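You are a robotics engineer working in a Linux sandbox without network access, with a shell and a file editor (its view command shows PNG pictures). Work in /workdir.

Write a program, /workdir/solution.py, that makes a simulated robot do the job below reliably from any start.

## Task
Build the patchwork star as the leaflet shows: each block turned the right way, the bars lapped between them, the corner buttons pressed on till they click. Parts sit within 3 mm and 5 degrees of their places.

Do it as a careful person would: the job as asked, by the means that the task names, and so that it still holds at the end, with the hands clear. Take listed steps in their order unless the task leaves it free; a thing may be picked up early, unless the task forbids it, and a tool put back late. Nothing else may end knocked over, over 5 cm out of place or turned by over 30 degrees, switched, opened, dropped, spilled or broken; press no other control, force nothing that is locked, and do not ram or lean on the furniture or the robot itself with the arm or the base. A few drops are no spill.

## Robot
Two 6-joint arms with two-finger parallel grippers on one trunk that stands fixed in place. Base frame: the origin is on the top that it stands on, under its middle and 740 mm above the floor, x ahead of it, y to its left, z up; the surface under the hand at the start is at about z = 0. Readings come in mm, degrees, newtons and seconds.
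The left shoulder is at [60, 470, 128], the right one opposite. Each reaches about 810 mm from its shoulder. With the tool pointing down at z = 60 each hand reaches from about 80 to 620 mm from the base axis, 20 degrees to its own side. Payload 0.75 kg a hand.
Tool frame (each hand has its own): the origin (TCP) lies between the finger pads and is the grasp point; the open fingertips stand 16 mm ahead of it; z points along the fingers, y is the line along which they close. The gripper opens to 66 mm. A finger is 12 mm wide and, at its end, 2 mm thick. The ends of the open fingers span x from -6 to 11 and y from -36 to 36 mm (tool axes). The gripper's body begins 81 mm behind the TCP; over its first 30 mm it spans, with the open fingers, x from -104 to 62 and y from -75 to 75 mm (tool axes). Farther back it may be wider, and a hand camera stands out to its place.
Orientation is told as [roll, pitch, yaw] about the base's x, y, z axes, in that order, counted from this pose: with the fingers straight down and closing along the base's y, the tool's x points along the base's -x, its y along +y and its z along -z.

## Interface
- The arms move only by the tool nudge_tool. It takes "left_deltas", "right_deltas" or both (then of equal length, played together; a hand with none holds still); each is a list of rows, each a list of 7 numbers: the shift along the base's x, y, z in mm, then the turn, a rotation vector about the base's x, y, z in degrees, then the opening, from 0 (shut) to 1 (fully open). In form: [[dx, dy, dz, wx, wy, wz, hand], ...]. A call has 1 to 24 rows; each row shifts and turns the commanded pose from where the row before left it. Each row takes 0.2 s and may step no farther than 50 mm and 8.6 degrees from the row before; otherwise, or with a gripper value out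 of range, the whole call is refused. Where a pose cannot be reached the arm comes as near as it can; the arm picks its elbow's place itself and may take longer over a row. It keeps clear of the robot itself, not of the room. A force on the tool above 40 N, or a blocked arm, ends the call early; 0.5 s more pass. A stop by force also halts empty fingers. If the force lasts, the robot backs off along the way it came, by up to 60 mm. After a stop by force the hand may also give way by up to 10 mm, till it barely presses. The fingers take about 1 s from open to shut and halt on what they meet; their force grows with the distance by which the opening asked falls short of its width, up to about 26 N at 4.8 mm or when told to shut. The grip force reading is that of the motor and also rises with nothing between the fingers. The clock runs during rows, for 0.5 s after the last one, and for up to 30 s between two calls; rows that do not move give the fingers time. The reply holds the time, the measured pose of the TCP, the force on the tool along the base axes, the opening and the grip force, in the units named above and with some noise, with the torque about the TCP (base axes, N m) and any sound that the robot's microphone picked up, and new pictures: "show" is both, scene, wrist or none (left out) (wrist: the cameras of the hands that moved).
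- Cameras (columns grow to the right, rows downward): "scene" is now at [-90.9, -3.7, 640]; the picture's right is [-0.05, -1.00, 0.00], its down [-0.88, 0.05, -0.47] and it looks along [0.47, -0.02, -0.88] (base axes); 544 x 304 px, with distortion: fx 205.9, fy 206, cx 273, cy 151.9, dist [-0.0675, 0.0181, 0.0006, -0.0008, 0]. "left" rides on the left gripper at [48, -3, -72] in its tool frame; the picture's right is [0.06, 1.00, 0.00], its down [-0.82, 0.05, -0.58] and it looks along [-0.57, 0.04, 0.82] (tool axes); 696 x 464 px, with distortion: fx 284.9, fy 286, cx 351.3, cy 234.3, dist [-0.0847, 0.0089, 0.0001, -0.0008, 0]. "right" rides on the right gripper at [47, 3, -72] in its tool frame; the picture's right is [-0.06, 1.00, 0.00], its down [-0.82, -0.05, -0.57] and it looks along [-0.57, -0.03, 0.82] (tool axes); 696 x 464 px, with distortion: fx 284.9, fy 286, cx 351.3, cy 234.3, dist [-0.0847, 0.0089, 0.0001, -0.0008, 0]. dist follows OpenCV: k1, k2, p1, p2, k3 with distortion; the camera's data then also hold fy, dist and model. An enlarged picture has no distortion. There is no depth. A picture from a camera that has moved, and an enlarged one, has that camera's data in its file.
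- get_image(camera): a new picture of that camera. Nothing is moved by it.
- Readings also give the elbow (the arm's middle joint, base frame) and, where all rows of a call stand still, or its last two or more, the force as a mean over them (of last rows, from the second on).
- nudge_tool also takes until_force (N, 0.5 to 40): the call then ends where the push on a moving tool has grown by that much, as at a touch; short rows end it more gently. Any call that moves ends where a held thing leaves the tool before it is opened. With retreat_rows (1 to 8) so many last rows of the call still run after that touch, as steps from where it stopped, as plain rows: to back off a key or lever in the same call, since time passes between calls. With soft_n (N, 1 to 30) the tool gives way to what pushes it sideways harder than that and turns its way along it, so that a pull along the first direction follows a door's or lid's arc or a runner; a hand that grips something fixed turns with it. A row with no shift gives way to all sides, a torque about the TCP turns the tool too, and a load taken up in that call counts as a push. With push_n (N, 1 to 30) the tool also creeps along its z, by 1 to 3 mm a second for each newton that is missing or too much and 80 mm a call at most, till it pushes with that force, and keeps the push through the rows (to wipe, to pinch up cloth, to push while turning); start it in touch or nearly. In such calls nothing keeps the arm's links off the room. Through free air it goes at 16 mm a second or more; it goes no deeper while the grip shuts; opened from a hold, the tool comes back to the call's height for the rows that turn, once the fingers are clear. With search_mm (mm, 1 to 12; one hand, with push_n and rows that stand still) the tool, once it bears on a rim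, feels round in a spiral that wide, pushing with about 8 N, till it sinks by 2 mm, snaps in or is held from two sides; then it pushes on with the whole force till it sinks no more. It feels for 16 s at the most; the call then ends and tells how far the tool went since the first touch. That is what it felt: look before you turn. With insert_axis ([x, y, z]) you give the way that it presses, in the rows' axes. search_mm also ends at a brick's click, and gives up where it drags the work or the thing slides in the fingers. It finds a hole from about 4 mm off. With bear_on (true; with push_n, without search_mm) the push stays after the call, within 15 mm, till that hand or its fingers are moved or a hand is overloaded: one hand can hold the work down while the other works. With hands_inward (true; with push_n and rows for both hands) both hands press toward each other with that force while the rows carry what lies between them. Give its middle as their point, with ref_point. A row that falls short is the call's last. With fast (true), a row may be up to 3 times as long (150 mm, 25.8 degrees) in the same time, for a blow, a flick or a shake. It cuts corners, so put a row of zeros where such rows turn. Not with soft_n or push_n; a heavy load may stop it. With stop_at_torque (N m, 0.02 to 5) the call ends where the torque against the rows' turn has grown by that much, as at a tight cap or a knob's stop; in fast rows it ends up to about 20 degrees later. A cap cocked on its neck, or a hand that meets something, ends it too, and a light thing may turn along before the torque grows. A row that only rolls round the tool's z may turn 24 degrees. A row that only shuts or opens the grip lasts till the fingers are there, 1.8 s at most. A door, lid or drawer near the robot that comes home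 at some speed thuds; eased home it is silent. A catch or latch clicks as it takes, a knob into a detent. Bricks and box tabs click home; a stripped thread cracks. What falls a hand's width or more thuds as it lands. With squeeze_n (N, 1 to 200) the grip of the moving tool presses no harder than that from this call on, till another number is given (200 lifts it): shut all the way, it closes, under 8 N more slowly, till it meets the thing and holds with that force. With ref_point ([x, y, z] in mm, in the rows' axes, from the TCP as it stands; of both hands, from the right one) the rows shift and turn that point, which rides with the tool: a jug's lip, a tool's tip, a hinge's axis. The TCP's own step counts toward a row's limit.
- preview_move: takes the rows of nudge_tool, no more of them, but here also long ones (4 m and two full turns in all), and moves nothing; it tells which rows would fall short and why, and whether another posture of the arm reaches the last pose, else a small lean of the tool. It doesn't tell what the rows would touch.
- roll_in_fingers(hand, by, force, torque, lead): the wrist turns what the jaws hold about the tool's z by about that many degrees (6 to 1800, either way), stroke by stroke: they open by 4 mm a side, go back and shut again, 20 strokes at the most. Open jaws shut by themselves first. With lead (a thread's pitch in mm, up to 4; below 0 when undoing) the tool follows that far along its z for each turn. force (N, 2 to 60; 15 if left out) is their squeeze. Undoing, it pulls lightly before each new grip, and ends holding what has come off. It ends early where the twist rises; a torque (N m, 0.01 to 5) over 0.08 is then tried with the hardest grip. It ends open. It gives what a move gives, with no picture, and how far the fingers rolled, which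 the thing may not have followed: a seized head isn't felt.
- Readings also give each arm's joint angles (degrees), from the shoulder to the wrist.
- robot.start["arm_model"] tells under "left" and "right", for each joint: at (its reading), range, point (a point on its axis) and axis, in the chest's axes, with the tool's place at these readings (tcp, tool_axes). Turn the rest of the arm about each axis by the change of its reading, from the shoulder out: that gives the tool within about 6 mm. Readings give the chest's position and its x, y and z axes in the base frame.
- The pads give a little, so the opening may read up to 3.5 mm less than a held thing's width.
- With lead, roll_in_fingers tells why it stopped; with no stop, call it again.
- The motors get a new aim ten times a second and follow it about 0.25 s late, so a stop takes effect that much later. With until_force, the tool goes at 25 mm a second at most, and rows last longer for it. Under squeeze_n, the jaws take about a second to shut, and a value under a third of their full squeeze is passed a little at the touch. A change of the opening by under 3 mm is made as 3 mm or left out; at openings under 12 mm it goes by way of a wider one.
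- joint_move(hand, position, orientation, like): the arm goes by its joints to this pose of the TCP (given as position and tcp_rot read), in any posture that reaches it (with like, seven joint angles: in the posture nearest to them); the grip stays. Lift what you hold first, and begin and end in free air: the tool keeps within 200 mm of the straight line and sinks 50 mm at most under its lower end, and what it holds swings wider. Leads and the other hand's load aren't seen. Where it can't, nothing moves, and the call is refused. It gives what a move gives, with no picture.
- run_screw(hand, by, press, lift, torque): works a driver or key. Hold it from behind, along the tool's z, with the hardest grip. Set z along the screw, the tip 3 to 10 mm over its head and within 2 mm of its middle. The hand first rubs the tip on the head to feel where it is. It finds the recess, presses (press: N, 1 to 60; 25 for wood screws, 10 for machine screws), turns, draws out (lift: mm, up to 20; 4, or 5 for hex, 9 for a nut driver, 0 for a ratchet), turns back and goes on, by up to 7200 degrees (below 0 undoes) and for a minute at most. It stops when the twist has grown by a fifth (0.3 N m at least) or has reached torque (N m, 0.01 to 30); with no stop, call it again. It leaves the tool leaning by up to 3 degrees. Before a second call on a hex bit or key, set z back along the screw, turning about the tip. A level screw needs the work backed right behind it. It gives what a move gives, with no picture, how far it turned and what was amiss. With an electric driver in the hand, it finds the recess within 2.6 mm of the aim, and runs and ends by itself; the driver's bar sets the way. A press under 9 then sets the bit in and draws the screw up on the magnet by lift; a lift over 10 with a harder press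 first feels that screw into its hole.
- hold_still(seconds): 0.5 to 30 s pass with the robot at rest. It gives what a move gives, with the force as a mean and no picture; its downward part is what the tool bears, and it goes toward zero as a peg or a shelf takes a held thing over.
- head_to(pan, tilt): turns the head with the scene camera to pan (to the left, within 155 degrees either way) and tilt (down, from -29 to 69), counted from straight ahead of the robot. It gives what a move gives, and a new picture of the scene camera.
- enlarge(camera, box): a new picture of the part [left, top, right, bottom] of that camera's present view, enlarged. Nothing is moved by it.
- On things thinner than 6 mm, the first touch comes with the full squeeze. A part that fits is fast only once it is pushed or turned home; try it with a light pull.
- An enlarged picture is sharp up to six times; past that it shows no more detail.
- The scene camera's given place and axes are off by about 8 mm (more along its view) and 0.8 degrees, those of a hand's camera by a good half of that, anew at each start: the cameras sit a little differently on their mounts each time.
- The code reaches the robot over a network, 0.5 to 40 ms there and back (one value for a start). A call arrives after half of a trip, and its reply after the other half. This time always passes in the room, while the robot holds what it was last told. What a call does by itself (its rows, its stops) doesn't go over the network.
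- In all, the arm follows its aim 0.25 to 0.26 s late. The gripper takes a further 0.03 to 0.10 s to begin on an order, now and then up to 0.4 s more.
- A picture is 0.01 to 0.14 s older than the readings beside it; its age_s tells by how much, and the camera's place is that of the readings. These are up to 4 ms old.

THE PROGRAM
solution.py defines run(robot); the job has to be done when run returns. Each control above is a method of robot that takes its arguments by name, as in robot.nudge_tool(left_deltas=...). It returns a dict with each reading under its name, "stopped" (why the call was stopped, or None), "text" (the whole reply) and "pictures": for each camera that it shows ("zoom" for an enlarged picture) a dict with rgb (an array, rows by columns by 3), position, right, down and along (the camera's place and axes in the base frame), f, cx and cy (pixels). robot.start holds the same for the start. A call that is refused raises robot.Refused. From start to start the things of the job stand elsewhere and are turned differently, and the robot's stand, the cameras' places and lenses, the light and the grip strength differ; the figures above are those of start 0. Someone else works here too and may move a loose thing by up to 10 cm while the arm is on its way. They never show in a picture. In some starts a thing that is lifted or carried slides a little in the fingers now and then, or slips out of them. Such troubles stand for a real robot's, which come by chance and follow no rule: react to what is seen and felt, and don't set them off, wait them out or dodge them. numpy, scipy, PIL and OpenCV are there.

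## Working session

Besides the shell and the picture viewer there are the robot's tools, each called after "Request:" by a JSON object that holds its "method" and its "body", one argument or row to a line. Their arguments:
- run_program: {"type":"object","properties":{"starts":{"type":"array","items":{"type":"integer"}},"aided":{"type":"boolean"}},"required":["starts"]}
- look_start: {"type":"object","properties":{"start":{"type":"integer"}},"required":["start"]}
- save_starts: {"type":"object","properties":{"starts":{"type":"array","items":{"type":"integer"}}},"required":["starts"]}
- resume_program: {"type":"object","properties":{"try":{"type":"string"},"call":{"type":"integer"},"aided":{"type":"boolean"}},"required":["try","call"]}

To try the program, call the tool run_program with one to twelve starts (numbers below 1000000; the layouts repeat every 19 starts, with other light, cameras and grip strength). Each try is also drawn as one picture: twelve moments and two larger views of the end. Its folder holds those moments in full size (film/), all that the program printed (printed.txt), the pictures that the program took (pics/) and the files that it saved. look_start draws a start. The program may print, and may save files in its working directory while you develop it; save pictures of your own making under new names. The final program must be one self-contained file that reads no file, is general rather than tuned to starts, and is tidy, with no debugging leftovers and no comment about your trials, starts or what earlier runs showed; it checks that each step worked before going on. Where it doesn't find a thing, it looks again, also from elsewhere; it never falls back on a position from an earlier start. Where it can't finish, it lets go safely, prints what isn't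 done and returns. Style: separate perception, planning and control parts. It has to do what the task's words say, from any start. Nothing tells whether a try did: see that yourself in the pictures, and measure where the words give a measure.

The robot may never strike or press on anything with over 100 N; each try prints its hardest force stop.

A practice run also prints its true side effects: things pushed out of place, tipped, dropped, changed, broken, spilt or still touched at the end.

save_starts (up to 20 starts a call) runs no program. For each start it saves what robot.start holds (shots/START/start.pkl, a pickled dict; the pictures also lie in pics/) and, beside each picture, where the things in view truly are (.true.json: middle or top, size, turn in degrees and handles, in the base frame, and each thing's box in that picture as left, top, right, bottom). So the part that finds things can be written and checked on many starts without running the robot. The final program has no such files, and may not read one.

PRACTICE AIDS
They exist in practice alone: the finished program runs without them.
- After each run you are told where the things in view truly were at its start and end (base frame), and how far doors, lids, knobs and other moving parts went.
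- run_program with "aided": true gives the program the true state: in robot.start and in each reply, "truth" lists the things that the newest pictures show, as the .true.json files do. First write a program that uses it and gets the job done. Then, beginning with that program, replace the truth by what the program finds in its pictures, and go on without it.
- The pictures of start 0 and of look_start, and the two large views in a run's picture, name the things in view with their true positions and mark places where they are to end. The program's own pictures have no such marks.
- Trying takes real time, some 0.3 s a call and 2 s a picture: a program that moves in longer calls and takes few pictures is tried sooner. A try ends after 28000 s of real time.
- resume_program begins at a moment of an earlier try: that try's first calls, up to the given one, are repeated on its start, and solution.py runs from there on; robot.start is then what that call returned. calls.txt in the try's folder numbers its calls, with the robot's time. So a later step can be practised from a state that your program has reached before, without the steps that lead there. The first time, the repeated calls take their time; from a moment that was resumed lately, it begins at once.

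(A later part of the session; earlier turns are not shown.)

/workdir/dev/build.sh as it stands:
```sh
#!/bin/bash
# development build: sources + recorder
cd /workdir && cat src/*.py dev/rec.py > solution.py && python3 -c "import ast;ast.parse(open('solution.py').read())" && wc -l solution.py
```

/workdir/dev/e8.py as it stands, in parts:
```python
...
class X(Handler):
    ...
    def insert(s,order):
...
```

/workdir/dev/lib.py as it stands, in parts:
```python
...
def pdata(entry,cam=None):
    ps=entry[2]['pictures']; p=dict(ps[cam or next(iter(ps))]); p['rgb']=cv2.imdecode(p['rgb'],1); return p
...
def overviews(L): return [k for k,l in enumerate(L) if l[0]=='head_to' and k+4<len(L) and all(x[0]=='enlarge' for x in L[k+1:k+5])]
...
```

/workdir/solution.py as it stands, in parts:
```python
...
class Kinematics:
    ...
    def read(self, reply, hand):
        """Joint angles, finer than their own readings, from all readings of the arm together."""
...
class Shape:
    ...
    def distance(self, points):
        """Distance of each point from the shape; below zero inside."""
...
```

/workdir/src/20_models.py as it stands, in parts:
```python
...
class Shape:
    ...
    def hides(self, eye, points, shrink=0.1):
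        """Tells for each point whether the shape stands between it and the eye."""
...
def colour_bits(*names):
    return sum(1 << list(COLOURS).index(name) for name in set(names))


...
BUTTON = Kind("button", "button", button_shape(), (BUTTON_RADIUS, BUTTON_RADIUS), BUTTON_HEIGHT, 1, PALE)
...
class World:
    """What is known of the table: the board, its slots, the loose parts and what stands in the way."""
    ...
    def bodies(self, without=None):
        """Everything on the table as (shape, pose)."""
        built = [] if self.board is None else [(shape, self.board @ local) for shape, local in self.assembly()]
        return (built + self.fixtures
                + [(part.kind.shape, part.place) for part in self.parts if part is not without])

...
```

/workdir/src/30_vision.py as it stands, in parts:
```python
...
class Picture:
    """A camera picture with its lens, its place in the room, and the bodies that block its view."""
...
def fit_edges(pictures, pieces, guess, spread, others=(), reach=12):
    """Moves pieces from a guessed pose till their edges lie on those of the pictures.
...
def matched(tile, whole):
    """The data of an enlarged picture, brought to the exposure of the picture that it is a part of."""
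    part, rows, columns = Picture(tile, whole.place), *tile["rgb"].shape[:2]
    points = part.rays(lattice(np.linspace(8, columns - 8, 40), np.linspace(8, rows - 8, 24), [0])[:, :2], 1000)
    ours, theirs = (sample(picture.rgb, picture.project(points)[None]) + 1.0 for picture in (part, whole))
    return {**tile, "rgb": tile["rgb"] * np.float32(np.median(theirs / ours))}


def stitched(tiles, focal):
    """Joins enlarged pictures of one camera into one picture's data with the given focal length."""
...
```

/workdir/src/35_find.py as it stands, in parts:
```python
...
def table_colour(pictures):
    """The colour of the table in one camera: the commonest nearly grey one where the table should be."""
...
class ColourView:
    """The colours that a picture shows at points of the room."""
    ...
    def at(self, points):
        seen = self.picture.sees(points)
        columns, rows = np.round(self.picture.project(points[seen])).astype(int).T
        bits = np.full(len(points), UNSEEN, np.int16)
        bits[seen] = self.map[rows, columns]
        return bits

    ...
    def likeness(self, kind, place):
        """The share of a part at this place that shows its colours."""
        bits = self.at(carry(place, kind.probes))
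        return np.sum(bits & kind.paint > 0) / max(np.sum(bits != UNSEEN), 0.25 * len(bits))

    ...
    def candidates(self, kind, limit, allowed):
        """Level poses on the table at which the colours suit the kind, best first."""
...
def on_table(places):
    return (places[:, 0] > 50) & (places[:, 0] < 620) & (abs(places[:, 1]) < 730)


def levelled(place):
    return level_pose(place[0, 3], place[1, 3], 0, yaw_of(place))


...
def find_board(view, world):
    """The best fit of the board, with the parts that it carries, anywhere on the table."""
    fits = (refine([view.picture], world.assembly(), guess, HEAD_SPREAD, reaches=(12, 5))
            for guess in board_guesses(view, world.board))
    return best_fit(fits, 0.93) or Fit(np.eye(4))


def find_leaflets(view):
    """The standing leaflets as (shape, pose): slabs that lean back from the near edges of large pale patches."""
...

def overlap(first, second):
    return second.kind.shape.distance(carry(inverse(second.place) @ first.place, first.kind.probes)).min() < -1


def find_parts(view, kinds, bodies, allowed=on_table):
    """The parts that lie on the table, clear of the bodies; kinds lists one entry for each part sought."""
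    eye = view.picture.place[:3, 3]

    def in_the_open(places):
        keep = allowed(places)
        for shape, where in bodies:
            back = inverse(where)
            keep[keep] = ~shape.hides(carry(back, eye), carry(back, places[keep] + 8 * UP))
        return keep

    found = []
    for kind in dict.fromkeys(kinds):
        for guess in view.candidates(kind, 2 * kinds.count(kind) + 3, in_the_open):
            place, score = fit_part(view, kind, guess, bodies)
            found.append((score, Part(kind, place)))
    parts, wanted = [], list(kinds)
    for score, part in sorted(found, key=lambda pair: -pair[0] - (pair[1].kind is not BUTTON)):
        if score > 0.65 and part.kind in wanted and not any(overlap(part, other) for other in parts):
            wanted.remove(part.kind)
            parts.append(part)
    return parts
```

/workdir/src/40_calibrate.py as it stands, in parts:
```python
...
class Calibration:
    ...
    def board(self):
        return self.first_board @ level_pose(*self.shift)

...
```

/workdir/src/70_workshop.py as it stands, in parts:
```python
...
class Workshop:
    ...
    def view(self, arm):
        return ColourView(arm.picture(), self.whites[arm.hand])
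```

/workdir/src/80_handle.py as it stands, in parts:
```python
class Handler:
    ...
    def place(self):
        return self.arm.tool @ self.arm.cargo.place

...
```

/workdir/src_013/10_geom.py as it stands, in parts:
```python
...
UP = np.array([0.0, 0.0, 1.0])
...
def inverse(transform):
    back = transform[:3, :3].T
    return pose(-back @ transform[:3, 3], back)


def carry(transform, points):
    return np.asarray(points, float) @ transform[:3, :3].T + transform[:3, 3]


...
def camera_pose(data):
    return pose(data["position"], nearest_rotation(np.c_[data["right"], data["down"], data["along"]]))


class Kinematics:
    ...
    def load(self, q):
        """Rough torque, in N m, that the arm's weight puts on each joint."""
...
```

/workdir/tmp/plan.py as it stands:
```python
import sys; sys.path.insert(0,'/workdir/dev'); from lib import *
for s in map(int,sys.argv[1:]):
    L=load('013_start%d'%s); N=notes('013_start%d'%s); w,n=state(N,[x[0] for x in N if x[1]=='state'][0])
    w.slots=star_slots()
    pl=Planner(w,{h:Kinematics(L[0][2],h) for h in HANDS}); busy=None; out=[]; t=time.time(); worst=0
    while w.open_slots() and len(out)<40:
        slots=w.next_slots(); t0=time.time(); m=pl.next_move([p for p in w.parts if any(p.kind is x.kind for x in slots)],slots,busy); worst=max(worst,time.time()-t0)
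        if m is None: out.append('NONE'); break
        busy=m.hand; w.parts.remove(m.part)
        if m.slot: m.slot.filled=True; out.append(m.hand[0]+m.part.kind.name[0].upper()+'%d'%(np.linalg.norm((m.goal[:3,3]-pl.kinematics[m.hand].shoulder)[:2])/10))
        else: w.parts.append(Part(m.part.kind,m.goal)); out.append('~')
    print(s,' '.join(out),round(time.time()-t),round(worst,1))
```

View /workdir/tmp/a.png

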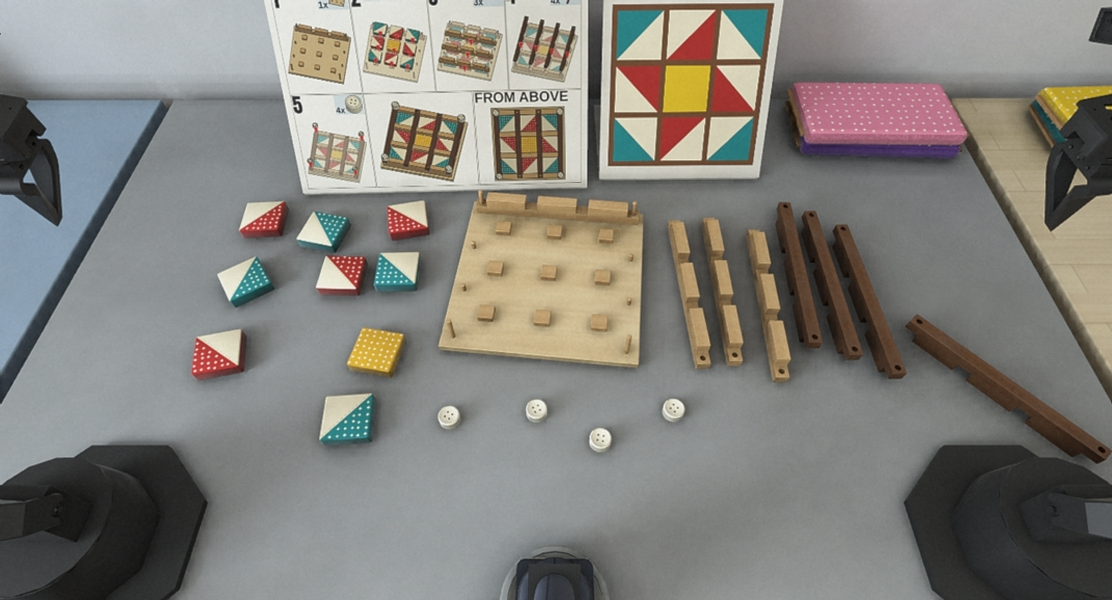

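```bash
cd /workdir && cat > tmp/q.py <<'E'
import sys; sys.path.insert(0,'/workdir/dev'); from lib import *
for s in range(100,108):
  L=load('013_start%d'%s)
  for k in overviews(L)[1:3]:
    d=pdata(L[k],'scene'); head=Picture(d,camera_pose(d))
    tiles=[matched(pdata(l),head) for l in L[k+1:k+5]]
    pic=Picture(stitched(tiles,600),head.place); view=ColourView(pic,table_colour([pic])); w=World()
    fit=find_board(view,w); w.board=levelled(fit.place); pic.place=w.board@inverse(fit.place)@pic.place; view=ColourView(pic,table_colour([pic]))
    w.fixtures=find_leaflets(view); bodies=w.bodies(); eye=pic.place[:3,3]
    def ok(places):
        keep=on_table(places)
        for shape,where in bodies:
            back=inverse(where); keep[keep]=~shape.hides(carry(back,eye),carry(back,places[keep]+8*UP))
        return keep
    out=[]
    for g in view.candidates(BUTTON,11,ok):
        f=fit_edges([pic],BUTTON.pieces,g,(4,4,2,.3,.3,5),bodies,6)
        out.append((round(f.quality,2),round(float(view.likeness(BUTTON,f.place)),2),round(float(np.mean(view.at(carry(f.place,BUTTON.halo))==colour_bits('grey'))),1),len(f.points),*f.place[:2,3].round().astype(int).tolist()))
    print(s,k,round(fit.quality,2),*[('%.2f %.2f %.1f %d (%d,%d) |'%o) for o in sorted(out,reverse=True)[:6]])
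E
python3 tmp/q.py
```

```text
100 41 0.97 0.92 1.00 1.0 132 (188,111) | 0.90 1.00 1.0 131 (200,-11) | 0.89 0.96 1.0 132 (286,321) | 0.89 0.92 1.0 132 (214,164) | 0.55 0.67 0.7 102 (570,-19) | 0.48 0.92 0.6 132 (384,406) |
100 46 0.97 0.92 1.00 1.0 132 (188,111) | 0.91 1.00 1.0 131 (200,-11) | 0.89 0.96 1.0 132 (286,321) | 0.89 0.96 1.0 132 (215,165) | 0.57 0.75 0.7 102 (571,-19) | 0.51 0.67 0.6 132 (468,407) |
101 42 0.99 0.92 1.00 1.0 131 (211,48) | 0.92 1.00 1.0 131 (201,-62) | 0.91 1.00 1.0 131 (191,121) | 0.86 1.00 1.0 132 (168,175) | 0.70 1.00 0.3 70 (565,221) | 0.69 0.92 0.6 86 (565,460) |
101 47 0.99 0.93 1.00 1.0 131 (211,48) | 0.92 1.00 1.0 131 (201,-62) | 0.91 1.00 1.0 131 (191,121) | 0.88 1.00 1.0 132 (168,175) | 0.70 0.92 0.6 82 (566,460) | 0.54 0.75 0.7 94 (571,-246) |
102 41 0.98 0.95 1.00 1.0 131 (242,-5) | 0.93 1.00 1.0 131 (167,-97) | 0.91 1.00 1.0 131 (164,-39) | 0.88 1.00 1.0 132 (199,75) | 0.49 0.96 0.2 132 (497,450) | 0.48 0.67 0.6 132 (460,322) |
102 46 0.98 0.95 1.00 1.0 131 (242,-5) | 0.92 1.00 1.0 131 (167,-97) | 0.92 1.00 1.0 131 (164,-39) | 0.87 1.00 1.0 132 (199,75) | 0.49 0.96 0.2 132 (496,450) | 0.48 0.67 0.6 132 (460,322) |
103 42 0.99 0.92 1.00 1.0 131 (185,124) | 0.92 0.92 1.0 131 (189,225) | 0.92 0.92 1.0 131 (183,171) | 0.90 1.00 1.0 131 (188,56) | 0.61 0.83 0.7 106 (564,8) | 0.48 0.88 0.6 131 (277,513) |
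103 47 0.99 0.92 1.00 1.0 131 (185,124) | 0.92 0.92 1.0 131 (183,171) | 0.91 0.92 1.0 131 (189,225) | 0.90 1.00 1.0 131 (188,56) | 0.62 0.83 0.7 106 (564,8) | 0.48 0.88 0.5 132 (485,293) |
104 42 0.98 0.93 1.00 1.0 131 (225,49) | 0.93 0.96 1.0 132 (217,109) | 0.92 1.00 1.0 132 (207,201) | 0.92 1.00 1.0 131 (180,1) | 0.47 0.88 0.6 132 (356,391) | 0.46 0.79 0.5 131 (269,495) |
104 47 0.98 0.95 1.00 1.0 131 (225,49) | 0.92 1.00 1.0 131 (180,1) | 0.92 0.96 1.0 132 (216,109) | 0.91 1.00 1.0 132 (207,201) | 0.46 0.83 0.6 132 (356,391) | 0.44 1.00 0.3 132 (409,505) |
105 42 0.98 0.95 1.00 1.0 132 (189,41) | 0.94 1.00 1.0 132 (170,-61) | 0.93 1.00 1.0 132 (217,178) | 0.92 1.00 1.0 131 (219,-89) | 0.61 0.75 0.7 97 (573,-303) | 0.53 0.92 0.6 87 (573,365) |
105 47 0.98 0.95 1.00 1.0 132 (170,-61) | 0.94 1.00 1.0 132 (217,178) | 0.94 1.00 1.0 131 (219,-89) | 0.93 1.00 1.0 132 (189,41) | 0.56 0.75 0.7 97 (573,-303) | 0.53 0.75 0.6 90 (572,364) |
106 41 0.98 0.95 1.00 1.0 131 (211,22) | 0.93 1.00 1.0 131 (212,-136) | 0.92 1.00 1.0 131 (203,122) | 0.91 1.00 1.0 131 (176,-50) | 0.57 0.75 0.6 101 (591,-77) | 0.51 0.75 0.7 102 (593,-295) |
106 46 0.98 0.96 1.00 1.0 131 (211,22) | 0.93 1.00 1.0 131 (212,-136) | 0.93 1.00 1.0 131 (203,122) | 0.92 1.00 1.0 131 (176,-50) | 0.59 0.75 0.7 101 (594,-295) | 0.47 0.83 0.6 131 (471,345) |
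107 42 0.99 0.97 1.00 1.0 131 (195,-222) | 0.95 1.00 0.9 131 (168,-96) | 0.95 1.00 0.9 131 (107,-100) | 0.93 1.00 1.0 132 (164,65) | 0.67 1.00 0.7 72 (523,-86) | 0.39 0.92 0.6 131 (284,119) |
107 47 0.99 0.97 1.00 1.0 131 (195,-222) | 0.95 1.00 0.9 131 (168,-96) | 0.95 1.00 0.9 131 (107,-100) | 0.93 1.00 1.0 132 (163,65) | 0.71 1.00 0.7 77 (522,-86) | 0.40 0.92 0.6 131 (284,119) |
```

```bash
cd /workdir && python3 - <<'E'
def sub(path,a,b):
    s=open(path).read()
    assert a in s,(path,a)
    open(path,'w').write(s.replace(a,b,1))
sub('src/35_find.py','''def overlap(first, second):
    return second.kind.shape.distance(carry(inverse(second.place) @ first.place, first.kind.probes)).min() < -1
''','''def overlaps(part, bodies):
    return any(shape.distance(carry(inverse(where) @ part.place, part.kind.probes)).min() < -1 for shape, where in bodies)
''')
sub('src/35_find.py','''        if score > 0.65 and part.kind in wanted and not any(overlap(part, other) for other in parts):
''','''        taken = bodies + [(other.kind.shape, other.place) for other in parts]
        if score > (0.75 if part.kind is BUTTON else 0.65) and part.kind in wanted and not overlaps(part, taken):
''')
E
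python3 tmp/plan.py 103 && dev/build.sh && python3 -m pyflakes solution.py 2>&1 | head
```

```text
103 lT36 lR41 lR41 lY46 lT46 lT47 lR51 lR51 lT56 lL39 ~ lL43 ~ lL48 rD56 ~ lD39 ~ lD43 ~ lD48 lB31 lB47 lB49 lB61 17 3.5
1846 solution.py
python3.13: No module named pyflakes
```

Request:
{"method": "run_program", "body": {
  "starts": [108,109,110,111,112,113,114,115,116,117,118,119],
  "aided": true
}}

```text
start 108: the program ran to its end; ended at 1130 s after 769 calls; force stops 0; side effects: none; picture: runs/014_start108/film.png
truly, at the start (base frame, mm): patchwork board middle [406.0, 19.0, 25.0], turned -83.0 degrees; patchwork block middle [218.0, 199.0, 9.0], turned -75.0 degrees; patchwork block middle [381.0, 289.0, 9.0], turned -6.0 degrees; patchwork block middle [510.0, 368.0, 9.0], turned -97.0 degrees; patchwork block middle [194.0, 353.0, 9.0], turned -6.0 degrees; patchwork block middle [516.0, 215.0, 9.0], turned -170.0 degrees; patchwork block middle [279.0, 317.0, 9.0], turned -105.0 degrees; patchwork block middle [336.0, 201.0, 9.0], turned -179.0 degrees; patchwork block middle [400.0, 406.0, 9.0], turned -100.0 degrees; patchwork block middle [489.0, 294.0, 9.0], turned -4.0 degrees; light bar middle [299.0, -159.0, 14.0], turned -2.0 degrees; light bar middle [400.0, -215.0, 14.0], turned -6.0 degrees; light bar middle [381.0, -268.0, 14.0], turned -3.0 degrees; dark bar middle [383.0, -310.0, 14.0], turned -2.0 degrees; dark bar middle [342.0, -358.0, 14.0], turned -5.0 degrees; dark bar middle [338.0, -426.0, 14.0], turned 0.0 degrees
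truly, at the end (base frame, mm): patchwork board middle [406.0, 19.0, 25.0], turned -83.0 degrees; patchwork block middle [406.0, 19.0, 21.0], turned 97.0 degrees; patchwork block middle [397.0, 89.0, 21.0], turned 7.0 degrees; patchwork block middle [415.0, -52.0, 21.0], turned -173.0 degrees; patchwork block middle [335.0, 10.0, 21.0], turned 97.0 degrees; patchwork block middle [477.0, 27.0, 21.0], turned -83.0 degrees; patchwork block middle [485.0, -43.0, 21.0], turned 7.0 degrees; patchwork block middle [344.0, -61.0, 21.0], turned -83.0 degrees; patchwork block middle [327.0, 81.0, 21.0], turned -173.0 degrees; patchwork block middle [468.0, 98.0, 21.0], turned 97.0 degrees; light bar middle [300.0, 6.0, 26.0], turned -83.0 degrees; light bar middle [370.0, 14.0, 26.0], turned -83.0 degrees; light bar middle [441.0, 23.0, 26.0], turned -83.0 degrees; dark bar middle [401.0, 54.0, 26.0], turned -173.0 degrees; dark bar middle [410.0, -17.0, 26.0], turned -173.0 degrees; dark bar middle [393.0, 125.0, 26.0], turned -173.0 degrees
Setback: the yellow block is not where it was.
0 open
real time 1774

start 109: the program ran to its end; ended at 1575 s after 1113 calls; force stops 0; side effects: none; picture: runs/014_start109/film.png
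truly, at the start (base frame, mm): patchwork board middle [389.0, 17.0, 25.0], turned -171.0 degrees; patchwork block middle [291.0, 213.0, 9.0], turned -85.0 degrees; patchwork block middle [385.0, 281.0, 9.0], turned 2.0 degrees; patchwork block middle [509.0, 389.0, 9.0], turned -93.0 degrees; patchwork block middle [209.0, 375.0, 9.0], turned -15.0 degrees; patchwork block middle [461.0, 206.0, 9.0], turned -170.0 degrees; patchwork block middle [185.0, 277.0, 9.0], turned -80.0 degrees; patchwork block middle [385.0, 200.0, 9.0], turned -176.0 degrees; patchwork block middle [380.0, 398.0, 9.0], turned -106.0 degrees; patchwork block middle [490.0, 307.0, 9.0], turned -9.0 degrees; light bar middle [395.0, -173.0, 14.0], turned 2.0 degrees; light bar middle [379.0, -213.0, 14.0], turned 2.0 degrees; light bar middle [371.0, -262.0, 14.0], turned -6.0 degrees; dark bar middle [381.0, -313.0, 14.0], turned -2.0 degrees; dark bar middle [380.0, -354.0, 14.0], turned 0.0 degrees; dark bar middle [351.0, -409.0, 14.0], turned 176.0 degrees
truly, at the end (base frame, mm): patchwork board middle [384.0, 22.0, 25.0], turned -168.0 degrees; patchwork block middle [383.0, 22.0, 21.0], turned 12.0 degrees; patchwork block middle [369.0, 92.0, 21.0], turned 12.0 degrees; patchwork block middle [398.0, -47.0, 21.0], turned -168.0 degrees; patchwork block middle [314.0, 8.0, 21.0], turned 102.0 degrees; patchwork block middle [453.0, 37.0, 21.0], turned -78.0 degrees; patchwork block middle [299.0, 77.0, 21.0], turned -168.0 degrees; patchwork block middle [329.0, -62.0, 21.0], turned -78.0 degrees; patchwork block middle [438.0, 106.0, 21.0], turned 102.0 degrees; patchwork block middle [468.0, -33.0, 21.0], turned 12.0 degrees; light bar middle [376.0, 57.0, 26.0], turned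 -168.0 degrees; light bar middle [361.0, 127.0, 26.0], turned 12.0 degrees; light bar middle [391.0, -13.0, 26.0], turned -168.0 degrees; dark bar middle [488.0, 44.0, 26.0], turned 102.0 degrees; dark bar middle [418.0, 30.0, 26.0], turned -78.0 degrees; dark bar middle [279.0, 0.0, 26.0], turned 102.0 degrees
Setback: the light bar is not where it was.
Setback: the left arm was stopped: stopped in row 5 (left hand): the held thing left the tool; the commanded pose is now the measured one.
Setback: the dark bar does not go in.
Setback: the dark bar does not go in.
Setback: the button is not where it was.
0 open
real time 2633

start 110: the program ran to its end; ended at 1114 s after 779 calls; force stops 0; side effects: none; picture: runs/014_start110/film.png
truly, at the start (base frame, mm): patchwork board middle [344.0, 51.0, 25.0], turned -80.0 degrees; patchwork block middle [241.0, 262.0, 9.0], turned -83.0 degrees; patchwork block middle [334.0, 356.0, 9.0], turned 6.0 degrees; patchwork block middle [414.0, 473.0, 9.0], turned -86.0 degrees; patchwork block middle [140.0, 347.0, 9.0], turned -136.0 degrees; patchwork block middle [442.0, 257.0, 9.0], turned 173.0 degrees; patchwork block middle [251.0, 375.0, 9.0], turned -82.0 degrees; patchwork block middle [335.0, 269.0, 9.0], turned -167.0 degrees; patchwork block middle [262.0, 454.0, 9.0], turned -74.0 degrees; patchwork block middle [447.0, 371.0, 9.0], turned 0.0 degrees; light bar middle [339.0, -123.0, 14.0], turned 2.0 degrees; light bar middle [348.0, -172.0, 14.0], turned 1.0 degrees; light bar middle [310.0, -224.0, 14.0], turned 1.0 degrees; dark bar middle [300.0, -263.0, 14.0], turned -2.0 degrees; dark bar middle [330.0, -304.0, 14.0], turned 0.0 degrees; dark bar middle [260.0, -351.0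, 14.0], turned 0.0 degrees
truly, at the end (base frame, mm): patchwork board middle [344.0, 51.0, 25.0], turned -80.0 degrees; patchwork block middle [344.0, 51.0, 21.0], turned -170.0 degrees; patchwork block middle [331.0, 121.0, 21.0], turned 10.0 degrees; patchwork block middle [274.0, 38.0, 21.0], turned 100.0 degrees; patchwork block middle [356.0, -19.0, 21.0], turned -170.0 degrees; patchwork block middle [414.0, 63.0, 21.0], turned -80.0 degrees; patchwork block middle [426.0, -6.0, 21.0], turned 10.0 degrees; patchwork block middle [261.0, 109.0, 21.0], turned -170.0 degrees; patchwork block middle [287.0, -32.0, 21.0], turned -80.0 degrees; patchwork block middle [401.0, 134.0, 21.0], turned 100.0 degrees; light bar middle [309.0, 45.0, 26.0], turned 100.0 degrees; light bar middle [239.0, 33.0, 26.0], turned 100.0 degrees; light bar middle [379.0, 57.0, 26.0], turned 100.0 degrees; dark bar middle [325.0, 156.0, 26.0], turned -170.0 degrees; dark bar middle [337.0, 86.0, 26.0], turned 10.0 degrees; dark bar middle [363.0, -54.0, 26.0], turned -170.0 degrees
Setback: the light bar is not where it was.
0 open
real time 1794

start 111: the program ran to its end; ended at 741 s after 521 calls; force stops 7, the hardest at 50 N; side effects: patch block4 is still touched; picture: runs/014_start111/film.png
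truly, at the start (base frame, mm): patchwork board middle [378.0, -103.0, 25.0], turned -95.0 degrees; patchwork block middle [258.0, 107.0, 9.0], turned -131.0 degrees; patchwork block middle [397.0, 186.0, 9.0], turned -8.0 degrees; patchwork block middle [475.0, 315.0, 9.0], turned -80.0 degrees; patchwork block middle [213.0, 245.0, 9.0], turned 18.0 degrees; patchwork block middle [489.0, 106.0, 9.0], turned -176.0 degrees; patchwork block middle [306.0, 242.0, 9.0], turned -77.0 degrees; patchwork block middle [414.0, 99.0, 9.0], turned 173.0 degrees; patchwork block middle [389.0, 328.0, 9.0], turned -87.0 degrees; patchwork block middle [494.0, 226.0, 9.0], turned -6.0 degrees; light bar middle [311.0, -275.0, 14.0], turned 5.0 degrees; light bar middle [380.0, -316.0, 14.0], turned 0.0 degrees; light bar middle [292.0, -367.0, 14.0], turned 2.0 degrees; dark bar middle [383.0, -410.0, 14.0], turned -4.0 degrees; dark bar middle [406.0, -467.0, 14.0], turned -4.0 degrees; dark bar middle [437.0, -532.0, 14.0], turned 3.0 degrees
truly, at the end (base frame, mm): patchwork board middle [378.0, -103.0, 25.0], turned -94.0 degrees; patchwork block middle [378.0, -103.0, 21.0], turned 176.0 degrees; patchwork block middle [383.0, -32.0, 21.0], turned -4.0 degrees; patchwork block middle [307.0, -97.0, 21.0], turned 86.0 degrees; patchwork block middle [373.0, -173.0, 21.0], turned 176.0 degrees; patchwork block middle [273.0, -469.0, 260.0], turned 89.0 degrees; patchwork block middle [313.0, -27.0, 21.0], turned 176.0 degrees; patchwork block middle [443.0, -179.0, 21.0], turned -4.0 degrees; patchwork block middle [301.0, -168.0, 21.0], turned -94.0 degrees; patchwork block middle [494.0, 226.0, 9.0], turned -6.0 degrees; light bar middle [311.0, -275.0, 14.0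], turned 5.0 degrees; light bar middle [380.0, -316.0, 14.0], turned 0.0 degrees; light bar middle [292.0, -367.0, 14.0], turned 2.0 degrees; dark bar middle [383.0, -410.0, 14.0], turned -4.0 degrees; dark bar middle [406.0, -467.0, 14.0], turned -4.0 degrees; dark bar middle [437.0, -532.0, 14.0], turned 3.0 degrees
Setback: the right arm was stopped: stopped in row 1 (right hand): the force on the tool passed its limit at 47 N (the readings are from after the stop); the commanded pose is now the measured one.
Setback: something lies where the red block was to be put down.
Setback: something lies where the red block was to be put down.
Setback: the right arm was stopped: stopped in row 5 (right hand): the force on the tool passed its limit at 45 N (the readings are from after the stop); the commanded pose is now the measured one.
Setback: something lies where the red block was to be put down.
Setback: the right arm was stopped: stopped in row 3 (right hand): the force on the tool passed its limit at 49 N (the readings are from after the stop); the commanded pose is now the measured one.
Setback: the red block sits badly in the fingers.
Setback: the red block sits badly in the fingers.
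Setback: the right arm was stopped: stopped in row 4 (right hand): the force on the tool passed its limit at 50 N (the readings are from after the stop); the commanded pose is now the measured one.
Setback: the red block sits badly in the fingers.
Setback: the right arm was stopped: stopped in row 5 (right hand): the force on the tool passed its limit at 48 N (the readings are from after the stop); the commanded pose is now the measured one.
Setback: the right arm was stopped: stopped in row 3 (right hand): the force on the tool passed its limit at 46 N (the readings are from after the stop); the commanded pose is now the measured one.
Setback: the red block sits badly in the fingers.
Setback: the right arm was stopped: stopped in row 5 (right hand): the force on the tool passed its limit at 46 N (the readings are from after the stop); the commanded pose is now the measured one.
13 open
real time 1136

start 112: the program ran to its end; ended at 634 s after 421 calls; force stops 0; side effects: none; picture: runs/014_start112/film.png
truly, at the start (base frame, mm): patchwork board middle [401.0, 45.0, 25.0], turned -91.0 degrees; patchwork block middle [216.0, 241.0, 9.0], turned -100.0 degrees; patchwork block middle [401.0, 351.0, 9.0], turned 7.0 degrees; patchwork block middle [498.0, 463.0, 9.0], turned 76.0 degrees; patchwork block middle [282.0, 438.0, 9.0], turned -35.0 degrees; patchwork block middle [482.0, 220.0, 9.0], turned -166.0 degrees; patchwork block middle [204.0, 343.0, 9.0], turned -120.0 degrees; patchwork block middle [361.0, 270.0, 9.0], turned -162.0 degrees; patchwork block middle [365.0, 469.0, 9.0], turned -93.0 degrees; patchwork block middle [500.0, 347.0, 9.0], turned -4.0 degrees; light bar middle [343.0, -119.0, 14.0], turned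 -1.0 degrees; light bar middle [367.0, -168.0, 14.0], turned -4.0 degrees; light bar middle [376.0, -213.0, 14.0], turned 1.0 degrees; dark bar middle [397.0, -264.0, 14.0], turned 1.0 degrees; dark bar middle [358.0, -308.0, 14.0], turned 2.0 degrees; dark bar middle [386.0, -353.0, 14.0], turned 2.0 degrees
truly, at the end (base frame, mm): patchwork board middle [401.0, 45.0, 25.0], turned -91.0 degrees; patchwork block middle [401.0, 45.0, 21.0], turned 89.0 degrees; patchwork block middle [472.0, 43.0, 21.0], turned -91.0 degrees; patchwork block middle [402.0, 116.0, 21.0], turned -1.0 degrees; patchwork block middle [330.0, 46.0, 21.0], turned 89.0 degrees; patchwork block middle [400.0, -26.0, 21.0], turned 179.0 degrees; patchwork block middle [473.0, 115.0, 21.0], turned 89.0 degrees; patchwork block middle [331.0, 117.0, 21.0], turned 179.0 degrees; patchwork block middle [329.0, -25.0, 21.0], turned -91.0 degrees; patchwork block middle [471.0, -28.0, 21.0], turned -1.0 degrees; light bar middle [294.0, 47.0, 26.0], turned 89.0 degrees; light bar middle [366.0, 46.0, 26.0], turned -91.0 degrees; light bar middle [436.0, 44.0, 26.0], turned 89.0 degrees; dark bar middle [397.0, -264.0, 14.0], turned 1.0 degrees; dark bar middle [358.0, -308.0, 14.0], turned 2.0 degrees; dark bar middle [429.0, -207.0, 33.0], turned 101.0 degrees
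Setback: the red block is not where it was.
Setback: the right arm was stopped: stopped in row 19 (right hand): the held thing left the tool; the commanded pose is now the measured one.
Traceback (most recent call last):
  File "solution.py", line 1813, in run
    job.build()
    ~~~~~~~~~^^
  File "solution.py", line 1763, in build
    self.take_stock()
    ~~~~~~~~~~~~~~~^^
  File "solution.py", line 1798, in take_stock
    raise RuntimeError(f"lost {[kind.name for kind in self.world.missing()]}")
RuntimeError: lost ['dark bar']

8 open
real time 950

start 113: the program ran to its end; ended at 1004 s after 634 calls; force stops 0; side effects: none; picture: runs/014_start113/film.png
truly, at the start (base frame, mm): patchwork board middle [392.0, -77.0, 25.0], turned -96.0 degrees; patchwork block middle [316.0, 109.0, 9.0], turned -90.0 degrees; patchwork block middle [390.0, 198.0, 9.0], turned -9.0 degrees; patchwork block middle [480.0, 333.0, 9.0], turned -87.0 degrees; patchwork block middle [257.0, 322.0, 9.0], turned -20.0 degrees; patchwork block middle [482.0, 121.0, 9.0], turned 178.0 degrees; patchwork block middle [213.0, 171.0, 9.0], turned -70.0 degrees; patchwork block middle [398.0, 121.0, 9.0], turned 173.0 degrees; patchwork block middle [301.0, 233.0, 9.0], turned -76.0 degrees; patchwork block middle [487.0, 231.0, 9.0], turned 13.0 degrees; light bar middle [390.0, -260.0, 14.0], turned -3.0 degrees; light bar middle [381.0, -312.0, 14.0], turned 2.0 degrees; light bar middle [390.0, -370.0, 14.0], turned -2.0 degrees; dark bar middle [393.0, -408.0, 14.0], turned 0.0 degrees; dark bar middle [392.0, -455.0, 14.0], turned 6.0 degrees; dark bar middle [381.0, -536.0, 14.0], turned -175.0 degrees
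truly, at the end (base frame, mm): patchwork board middle [393.0, -77.0, 25.0], turned -96.0 degrees; patchwork block middle [392.0, -77.0, 21.0], turned 174.0 degrees; patchwork block middle [386.0, -148.0, 21.0], turned 174.0 degrees; patchwork block middle [400.0, -6.0, 21.0], turned -6.0 degrees; patchwork block middle [322.0, -70.0, 21.0], turned 84.0 degrees; patchwork block middle [463.0, -84.0, 21.0], turned -96.0 degrees; patchwork block middle [315.0, -141.0, 21.0], turned -96.0 degrees; patchwork block middle [471.0, -13.0, 21.0], turned 84.0 degrees; patchwork block middle [329.0, 0.0, 21.0], turned 174.0 degrees; patchwork block middle [456.0, -155.0, 21.0], turned -6.0 degrees; light bar middle [286.0, -67.0, 26.0], turned 84.0 degrees; light bar middle [357.0, -74.0, 26.0], turned 84.0 degrees; light bar middle [428.0, -81.0, 26.0], turned -96.0 degrees; dark bar middle [396.0, -42.0, 26.0], turned 174.0 degrees; dark bar middle [388.0, -113.0, 26.0], turned 174.0 degrees; dark bar middle [382.0, -183.0, 26.0], turned 174.0 degrees
Setback: the red block is not where it was.
Setback: the left arm was stopped: stopped in row 5 (left hand): the held thing left the tool; the commanded pose is now the measured one.
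Setback: the right arm was stopped: stopped in row 12 (right hand): the held thing left the tool; the commanded pose is now the measured one.
Setback: the left arm was stopped: stopped in row 7 (left hand): the held thing left the tool; the commanded pose is now the measured one.
Traceback (most recent call last):
  File "solution.py", line 1813, in run
    job.build()
    ~~~~~~~~~^^
  File "solution.py", line 1763, in build
    self.take_stock()
    ~~~~~~~~~~~~~~~^^
  File "solution.py", line 1798, in take_stock
    raise RuntimeError(f"lost {[kind.name for kind in self.world.missing()]}")
RuntimeError: lost ['dark bar']

5 open
real time 1437

start 114: the program ran to its end; ended at 1286 s after 927 calls; force stops 0; side effects: none; picture: runs/014_start114/film.png
truly, at the start (base frame, mm): patchwork board middle [385.0, -10.0, 25.0], turned -87.0 degrees; patchwork block middle [260.0, 187.0, 9.0], turned -130.0 degrees; patchwork block middle [399.0, 284.0, 9.0], turned -114.0 degrees; patchwork block middle [471.0, 419.0, 9.0], turned 131.0 degrees; patchwork block middle [183.0, 337.0, 9.0], turned -31.0 degrees; patchwork block middle [467.0, 180.0, 9.0], turned 177.0 degrees; patchwork block middle [309.0, 284.0, 9.0], turned -122.0 degrees; patchwork block middle [370.0, 194.0, 9.0], turned 164.0 degrees; patchwork block middle [346.0, 406.0, 9.0], turned -121.0 degrees; patchwork block middle [485.0, 265.0, 9.0], turned -19.0 degrees; light bar middle [319.0, -166.0, 14.0], turned 0.0 degrees; light bar middle [347.0, -210.0, 14.0], turned 1.0 degrees; light bar middle [326.0, -254.0, 14.0], turned -3.0 degrees; dark bar middle [367.0, -312.0, 14.0], turned -1.0 degrees; dark bar middle [453.0, -360.0, 14.0], turned 1.0 degrees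; dark bar middle [338.0, -423.0, 14.0], turned 0.0 degrees
truly, at the end (base frame, mm): patchwork board middle [386.0, -10.0, 25.0], turned -86.0 degrees; patchwork block middle [386.0, -10.0, 21.0], turned 4.0 degrees; patchwork block middle [382.0, 60.0, 21.0], turned 4.0 degrees; patchwork block middle [391.0, -82.0, 21.0], turned -176.0 degrees; patchwork block middle [315.0, -15.0, 21.0], turned 94.0 degrees; patchwork block middle [457.0, -6.0, 21.0], turned -86.0 degrees; patchwork block middle [311.0, 56.0, 21.0], turned -176.0 degrees; patchwork block middle [320.0, -86.0, 21.0], turned -86.0 degrees; patchwork block middle [453.0, 65.0, 21.0], turned 94.0 degrees; patchwork block middle [462.0, -77.0, 21.0], turned 4.0 degrees; light bar middle [280.0, -17.0, 26.0], turned 94.0 degrees; light bar middle [350.0, -13.0, 26.0], turned -86.0 degrees; light bar middle [421.0, -9.0, 26.0], turned -86.0 degrees; dark bar middle [393.0, -117.0, 26.0], turned -176.0 degrees; dark bar middle [384.0, 25.0, 26.0], turned -176.0 degrees; dark bar middle [388.0, -46.0, 26.0], turned -176.0 degrees
Setback: the yellow block is not where it was.
Setback: the right arm was stopped: stopped in row 8 (right hand): the held thing left the tool; the commanded pose is now the measured one.
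Setback: the right arm was stopped: stopped in row 12 (right hand): the held thing left the tool; the commanded pose is now the measured one.
Setback: the dark bar does not go in.
0 open
real time 2085

start 115: the program ran to its end; ended at 1036 s after 682 calls; force stops 0; side effects: none; picture: runs/014_start115/film.png
truly, at the start (base frame, mm): patchwork board middle [345.0, 0.0, 25.0], turned -89.0 degrees; patchwork block middle [169.0, 199.0, 9.0], turned -73.0 degrees; patchwork block middle [332.0, 317.0, 9.0], turned -16.0 degrees; patchwork block middle [434.0, 421.0, 9.0], turned -78.0 degrees; patchwork block middle [228.0, 407.0, 9.0], turned 12.0 degrees; patchwork block middle [432.0, 175.0, 9.0], turned -179.0 degrees; patchwork block middle [178.0, 305.0, 9.0], turned -80.0 degrees; patchwork block middle [339.0, 219.0, 9.0], turned 35.0 degrees; patchwork block middle [307.0, 418.0, 9.0], turned -101.0 degrees; patchwork block middle [434.0, 315.0, 9.0], turned -4.0 degrees; light bar middle [283.0, -173.0, 14.0], turned 3.0 degrees; light bar middle [279.0, -223.0, 14.0], turned 0.0 degrees; light bar middle [315.0, -266.0, 14.0], turned -4.0 degrees; dark bar middle [301.0, -318.0, 14.0], turned 0.0 degrees; dark bar middle [230.0, -365.0, 14.0], turned -2.0 degrees; dark bar middle [321.0, -405.0, 14.0], turned 1.0 degrees
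truly, at the end (base frame, mm): patchwork board middle [345.0, 1.0, 25.0], turned -89.0 degrees; patchwork block middle [345.0, 0.0, 21.0], turned 91.0 degrees; patchwork block middle [274.0, -1.0, 21.0], turned 91.0 degrees; patchwork block middle [344.0, 72.0, 21.0], turned 1.0 degrees; patchwork block middle [346.0, -70.0, 21.0], turned -179.0 degrees; patchwork block middle [416.0, 2.0, 21.0], turned -89.0 degrees; patchwork block middle [418.0, -69.0, 21.0], turned 1.0 degrees; patchwork block middle [273.0, 70.0, 21.0], turned -179.0 degrees; patchwork block middle [415.0, 73.0, 21.0], turned 91.0 degrees; patchwork block middle [276.0, -72.0, 21.0], turned -89.0 degrees; light bar middle [238.0, -1.0, 26.0], turned 91.0 degrees; light bar middle [380.0, 1.0, 26.0], turned -89.0 degrees; light bar middle [309.0, 0.0, 26.0], turned -89.0 degrees; dark bar middle [347.0, -106.0, 26.0], turned -179.0 degrees; dark bar middle [345.0, 36.0, 26.0], turned -179.0 degrees; dark bar middle [343.0, 107.0, 26.0], turned -179.0 degrees
0 open
real time 1565

start 116: the program ran to its end; ended at 143 s after 81 calls; force stops 0; side effects: none; picture: runs/014_start116/film.png
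truly, at the start (base frame, mm): patchwork board middle [385.0, -11.0, 25.0], turned -89.0 degrees; patchwork block middle [286.0, 191.0, 9.0], turned -72.0 degrees; patchwork block middle [404.0, 282.0, 9.0], turned 5.0 degrees; patchwork block middle [488.0, 379.0, 9.0], turned -89.0 degrees; patchwork block middle [193.0, 305.0, 9.0], turned 5.0 degrees; patchwork block middle [501.0, 184.0, 9.0], turned -169.0 degrees; patchwork block middle [297.0, 313.0, 9.0], turned -78.0 degrees; patchwork block middle [423.0, 205.0, 9.0], turned -178.0 degrees; patchwork block middle [334.0, 411.0, 9.0], turned -100.0 degrees; patchwork block middle [500.0, 291.0, 9.0], turned -6.0 degrees; light bar middle [352.0, -173.0, 14.0], turned -3.0 degrees; light bar middle [392.0, -229.0, 14.0], turned 0.0 degrees; light bar middle [376.0, -269.0, 14.0], turned 3.0 degrees; dark bar middle [390.0, -314.0, 14.0], turned 0.0 degrees; dark bar middle [380.0, -354.0, 14.0], turned 0.0 degrees; dark bar middle [332.0, -399.0, 14.0], turned -1.0 degrees
truly, at the end (base frame, mm): patchwork board middle [385.0, -11.0, 25.0], turned -89.0 degrees; patchwork block middle [286.0, 191.0, 9.0], turned -72.0 degrees; patchwork block middle [404.0, 282.0, 9.0], turned 5.0 degrees; patchwork block middle [488.0, 379.0, 9.0], turned -89.0 degrees; patchwork block middle [193.0, 305.0, 9.0], turned 5.0 degrees; patchwork block middle [501.0, 184.0, 9.0], turned -169.0 degrees; patchwork block middle [312.0, 59.0, 21.0], turned -179.0 degrees; patchwork block middle [423.0, 205.0, 9.0], turned -178.0 degrees; patchwork block middle [334.0, 411.0, 9.0], turned -100.0 degrees; patchwork block middle [500.0, 291.0, 9.0], turned -6.0 degrees; light bar middle [352.0, -173.0, 14.0], turned -3.0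 degrees; light bar middle [392.0, -229.0, 14.0], turned 0.0 degrees; light bar middle [376.0, -269.0, 14.0], turned 3.0 degrees; dark bar middle [390.0, -314.0, 14.0], turned 0.0 degrees; dark bar middle [380.0, -354.0, 14.0], turned 0.0 degrees; dark bar middle [332.0, -399.0, 14.0], turned -1.0 degrees
Setback: the left arm was stopped: stopped in row 1 (left hand): the held thing left the tool; the commanded pose is now the measured one.
Traceback (most recent call last):
  File "solution.py", line 1813, in run
    job.build()
    ~~~~~~~~~^^
  File "solution.py", line 1763, in build
    self.take_stock()
    ~~~~~~~~~~~~~~~^^
  File "solution.py", line 1798, in take_stock
    raise RuntimeError(f"lost {[kind.name for kind in self.world.missing()]}")
RuntimeError: lost ['teal block']

20 open
real time 274

start 117: the program ran to its end; ended at 1346 s after 929 calls; force stops 0; side effects: none; picture: runs/014_start117/film.png
truly, at the start (base frame, mm): patchwork board middle [392.0, -104.0, 25.0], turned 175.0 degrees; patchwork block middle [245.0, 98.0, 9.0], turned -100.0 degrees; patchwork block middle [382.0, 190.0, 9.0], turned 3.0 degrees; patchwork block middle [499.0, 312.0, 9.0], turned 136.0 degrees; patchwork block middle [256.0, 302.0, 9.0], turned 16.0 degrees; patchwork block middle [481.0, 106.0, 9.0], turned -164.0 degrees; patchwork block middle [270.0, 206.0, 9.0], turned -121.0 degrees; patchwork block middle [387.0, 80.0, 9.0], turned 159.0 degrees; patchwork block middle [382.0, 330.0, 9.0], turned -57.0 degrees; patchwork block middle [453.0, 185.0, 9.0], turned 2.0 degrees; light bar middle [376.0, -260.0, 14.0], turned -1.0 degrees; light bar middle [370.0, -305.0, 14.0], turned -2.0 degrees; light bar middle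 [367.0, -361.0, 14.0], turned -7.0 degrees; dark bar middle [363.0, -416.0, 14.0], turned -2.0 degrees; dark bar middle [363.0, -465.0, 14.0], turned -1.0 degrees; dark bar middle [356.0, -521.0, 14.0], turned -7.0 degrees
truly, at the end (base frame, mm): patchwork board middle [392.0, -103.0, 25.0], turned 175.0 degrees; patchwork block middle [392.0, -103.0, 21.0], turned 175.0 degrees; patchwork block middle [463.0, -109.0, 21.0], turned -95.0 degrees; patchwork block middle [321.0, -97.0, 21.0], turned 85.0 degrees; patchwork block middle [386.0, -174.0, 21.0], turned 175.0 degrees; patchwork block middle [398.0, -33.0, 21.0], turned -5.0 degrees; patchwork block middle [315.0, -168.0, 21.0], turned -95.0 degrees; patchwork block middle [457.0, -180.0, 21.0], turned -5.0 degrees; patchwork block middle [327.0, -27.0, 21.0], turned 175.0 degrees; patchwork block middle [469.0, -39.0, 21.0], turned 85.0 degrees; light bar middle [401.0, 3.0, 26.0], turned 175.0 degrees; light bar middle [395.0, -68.0, 26.0], turned 175.0 degrees; light bar middle [389.0, -139.0, 26.0], turned 175.0 degrees; dark bar middle [357.0, -101.0, 26.0], turned 85.0 degrees; dark bar middle [499.0, -112.0, 26.0], turned -95.0 degrees; dark bar middle [286.0, -94.0, 26.0], turned 85.0 degrees
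Setback: the dark bar does not go in.
0 open
real time 2143

start 118: the program ran to its end; ended at 767 s after 516 calls; force stops 0; side effects: none; picture: runs/014_start118/film.png
truly, at the start (base frame, mm): patchwork board middle [325.0, 29.0, 25.0], turned -90.0 degrees; patchwork block middle [259.0, 220.0, 9.0], turned -94.0 degrees; patchwork block middle [343.0, 296.0, 9.0], turned 11.0 degrees; patchwork block middle [413.0, 395.0, 9.0], turned -93.0 degrees; patchwork block middle [143.0, 316.0, 9.0], turned -2.0 degrees; patchwork block middle [418.0, 203.0, 9.0], turned 176.0 degrees; patchwork block middle [242.0, 328.0, 9.0], turned -83.0 degrees; patchwork block middle [337.0, 201.0, 9.0], turned 178.0 degrees; patchwork block middle [327.0, 434.0, 9.0], turned 27.0 degrees; patchwork block middle [425.0, 292.0, 9.0], turned -1.0 degrees; light bar middle [304.0, -161.0, 14.0], turned 2.0 degrees; light bar middle [318.0, -224.0, 14.0], turned -3.0 degrees; light bar middle [330.0, -262.0, 14.0], turned 0.0 degrees; dark bar middle [316.0, -305.0, 14.0], turned -4.0 degrees; dark bar middle [337.0, -359.0, 14.0], turned -3.0 degrees; dark bar middle [330.0, -400.0, 14.0], turned 0.0 degrees
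truly, at the end (base frame, mm): patchwork board middle [325.0, 29.0, 25.0], turned -90.0 degrees; patchwork block middle [325.0, 29.0, 21.0], turned 90.0 degrees; patchwork block middle [325.0, 100.0, 21.0], turned 0.0 degrees; patchwork block middle [324.0, -42.0, 21.0], turned 180.0 degrees; patchwork block middle [396.0, 29.0, 21.0], turned -90.0 degrees; patchwork block middle [254.0, 29.0, 21.0], turned 90.0 degrees; patchwork block middle [396.0, 100.0, 21.0], turned 90.0 degrees; patchwork block middle [253.0, -42.0, 21.0], turned -90.0 degrees; patchwork block middle [254.0, 100.0, 21.0], turned 180.0 degrees; patchwork block middle [396.0, -42.0, 21.0], turned 0.0 degrees; light bar middle [218.0, 29.0, 26.0], turned 90.0 degrees; light bar middle [289.0, 29.0, 26.0], turned 90.0 degrees; light bar middle [360.0, 29.0, 26.0], turned -90.0 degrees; dark bar middle [324.0, -78.0, 26.0], turned 180.0 degrees; dark bar middle [337.0, -359.0, 14.0], turned -3.0 degrees; dark bar middle [326.0, 135.0, 26.0], turned 180.0 degrees
Setback: the dark bar does not sit in its place.
Traceback (most recent call last):
  File "solution.py", line 1813, in run
    job.build()
    ~~~~~~~~~^^
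  File "solution.py", line 1763, in build
    self.take_stock()
    ~~~~~~~~~~~~~~~^^
  File "solution.py", line 1798, in take_stock
    raise RuntimeError(f"lost {[kind.name for kind in self.world.missing()]}")
RuntimeError: lost ['dark bar']

6 open
real time 1203

start 119: the program ran to its end; ended at 446 s after 320 calls; force stops 0; side effects: none; picture: runs/014_start119/film.png
truly, at the start (base frame, mm): patchwork board middle [397.0, 124.0, 25.0], turned -93.0 degrees; patchwork block middle [204.0, 254.0, 9.0], turned -22.0 degrees; patchwork block middle [400.0, 385.0, 9.0], turned -2.0 degrees; patchwork block middle [496.0, 525.0, 9.0], turned -117.0 degrees; patchwork block middle [208.0, 408.0, 9.0], turned 14.0 degrees; patchwork block middle [468.0, 308.0, 9.0], turned -175.0 degrees; patchwork block middle [314.0, 386.0, 9.0], turned -101.0 degrees; patchwork block middle [367.0, 304.0, 9.0], turned 174.0 degrees; patchwork block middle [316.0, 476.0, 9.0], turned -54.0 degrees; patchwork block middle [488.0, 389.0, 9.0], turned 5.0 degrees; light bar middle [356.0, -73.0, 14.0], turned -2.0 degrees; light bar middle [374.0, -116.0, 14.0], turned -3.0 degrees; light bar middle [362.0, -158.0, 14.0], turned 1.0 degrees; dark bar middle [346.0, -207.0, 14.0], turned 3.0 degrees; dark bar middle [370.0, -258.0, 14.0], turned -1.0 degrees; dark bar middle [380.0, -300.0, 14.0], turned 0.0 degrees
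truly, at the end (base frame, mm): patchwork board middle [397.0, 124.0, 25.0], turned -92.0 degrees; patchwork block middle [397.0, 124.0, 21.0], turned 178.0 degrees; patchwork block middle [326.0, 127.0, 21.0], turned 88.0 degrees; patchwork block middle [394.0, 53.0, 21.0], turned 177.0 degrees; patchwork block middle [468.0, 121.0, 21.0], turned -93.0 degrees; patchwork block middle [400.0, 195.0, 21.0], turned -2.0 degrees; patchwork block middle [329.0, 198.0, 21.0], turned 177.0 degrees; patchwork block middle [323.0, 56.0, 21.0], turned -93.0 degrees; patchwork block middle [471.0, 192.0, 21.0], turned 88.0 degrees; patchwork block middle [465.0, 50.0, 21.0], turned -2.0 degrees; light bar middle [356.0, -72.0, 14.0], turned -2.0 degrees; light bar middle [374.0, -116.0, 14.0], turned -3.0 degrees; light bar middle [308.0, -148.0, 42.0], turned -71.0 degrees; dark bar middle [346.0, -207.0, 14.0], turned 3.0 degrees; dark bar middle [370.0, -258.0, 14.0], turned -1.0 degrees; dark bar middle [380.0, -300.0, 14.0], turned 0.0 degrees
Setback: the right arm was stopped: stopped in row 14 (right hand): the held thing left the tool; the commanded pose is now the measured one.
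Traceback (most recent call last):
  File "solution.py", line 1813, in run
    job.build()
    ~~~~~~~~~^^
  File "solution.py", line 1763, in build
    self.take_stock()
    ~~~~~~~~~~~~~~~^^
  File "solution.py", line 1798, in take_stock
    raise RuntimeError(f"lost {[kind.name for kind in self.world.missing()]}")
RuntimeError: lost ['light bar']

11 open
real time 714
```

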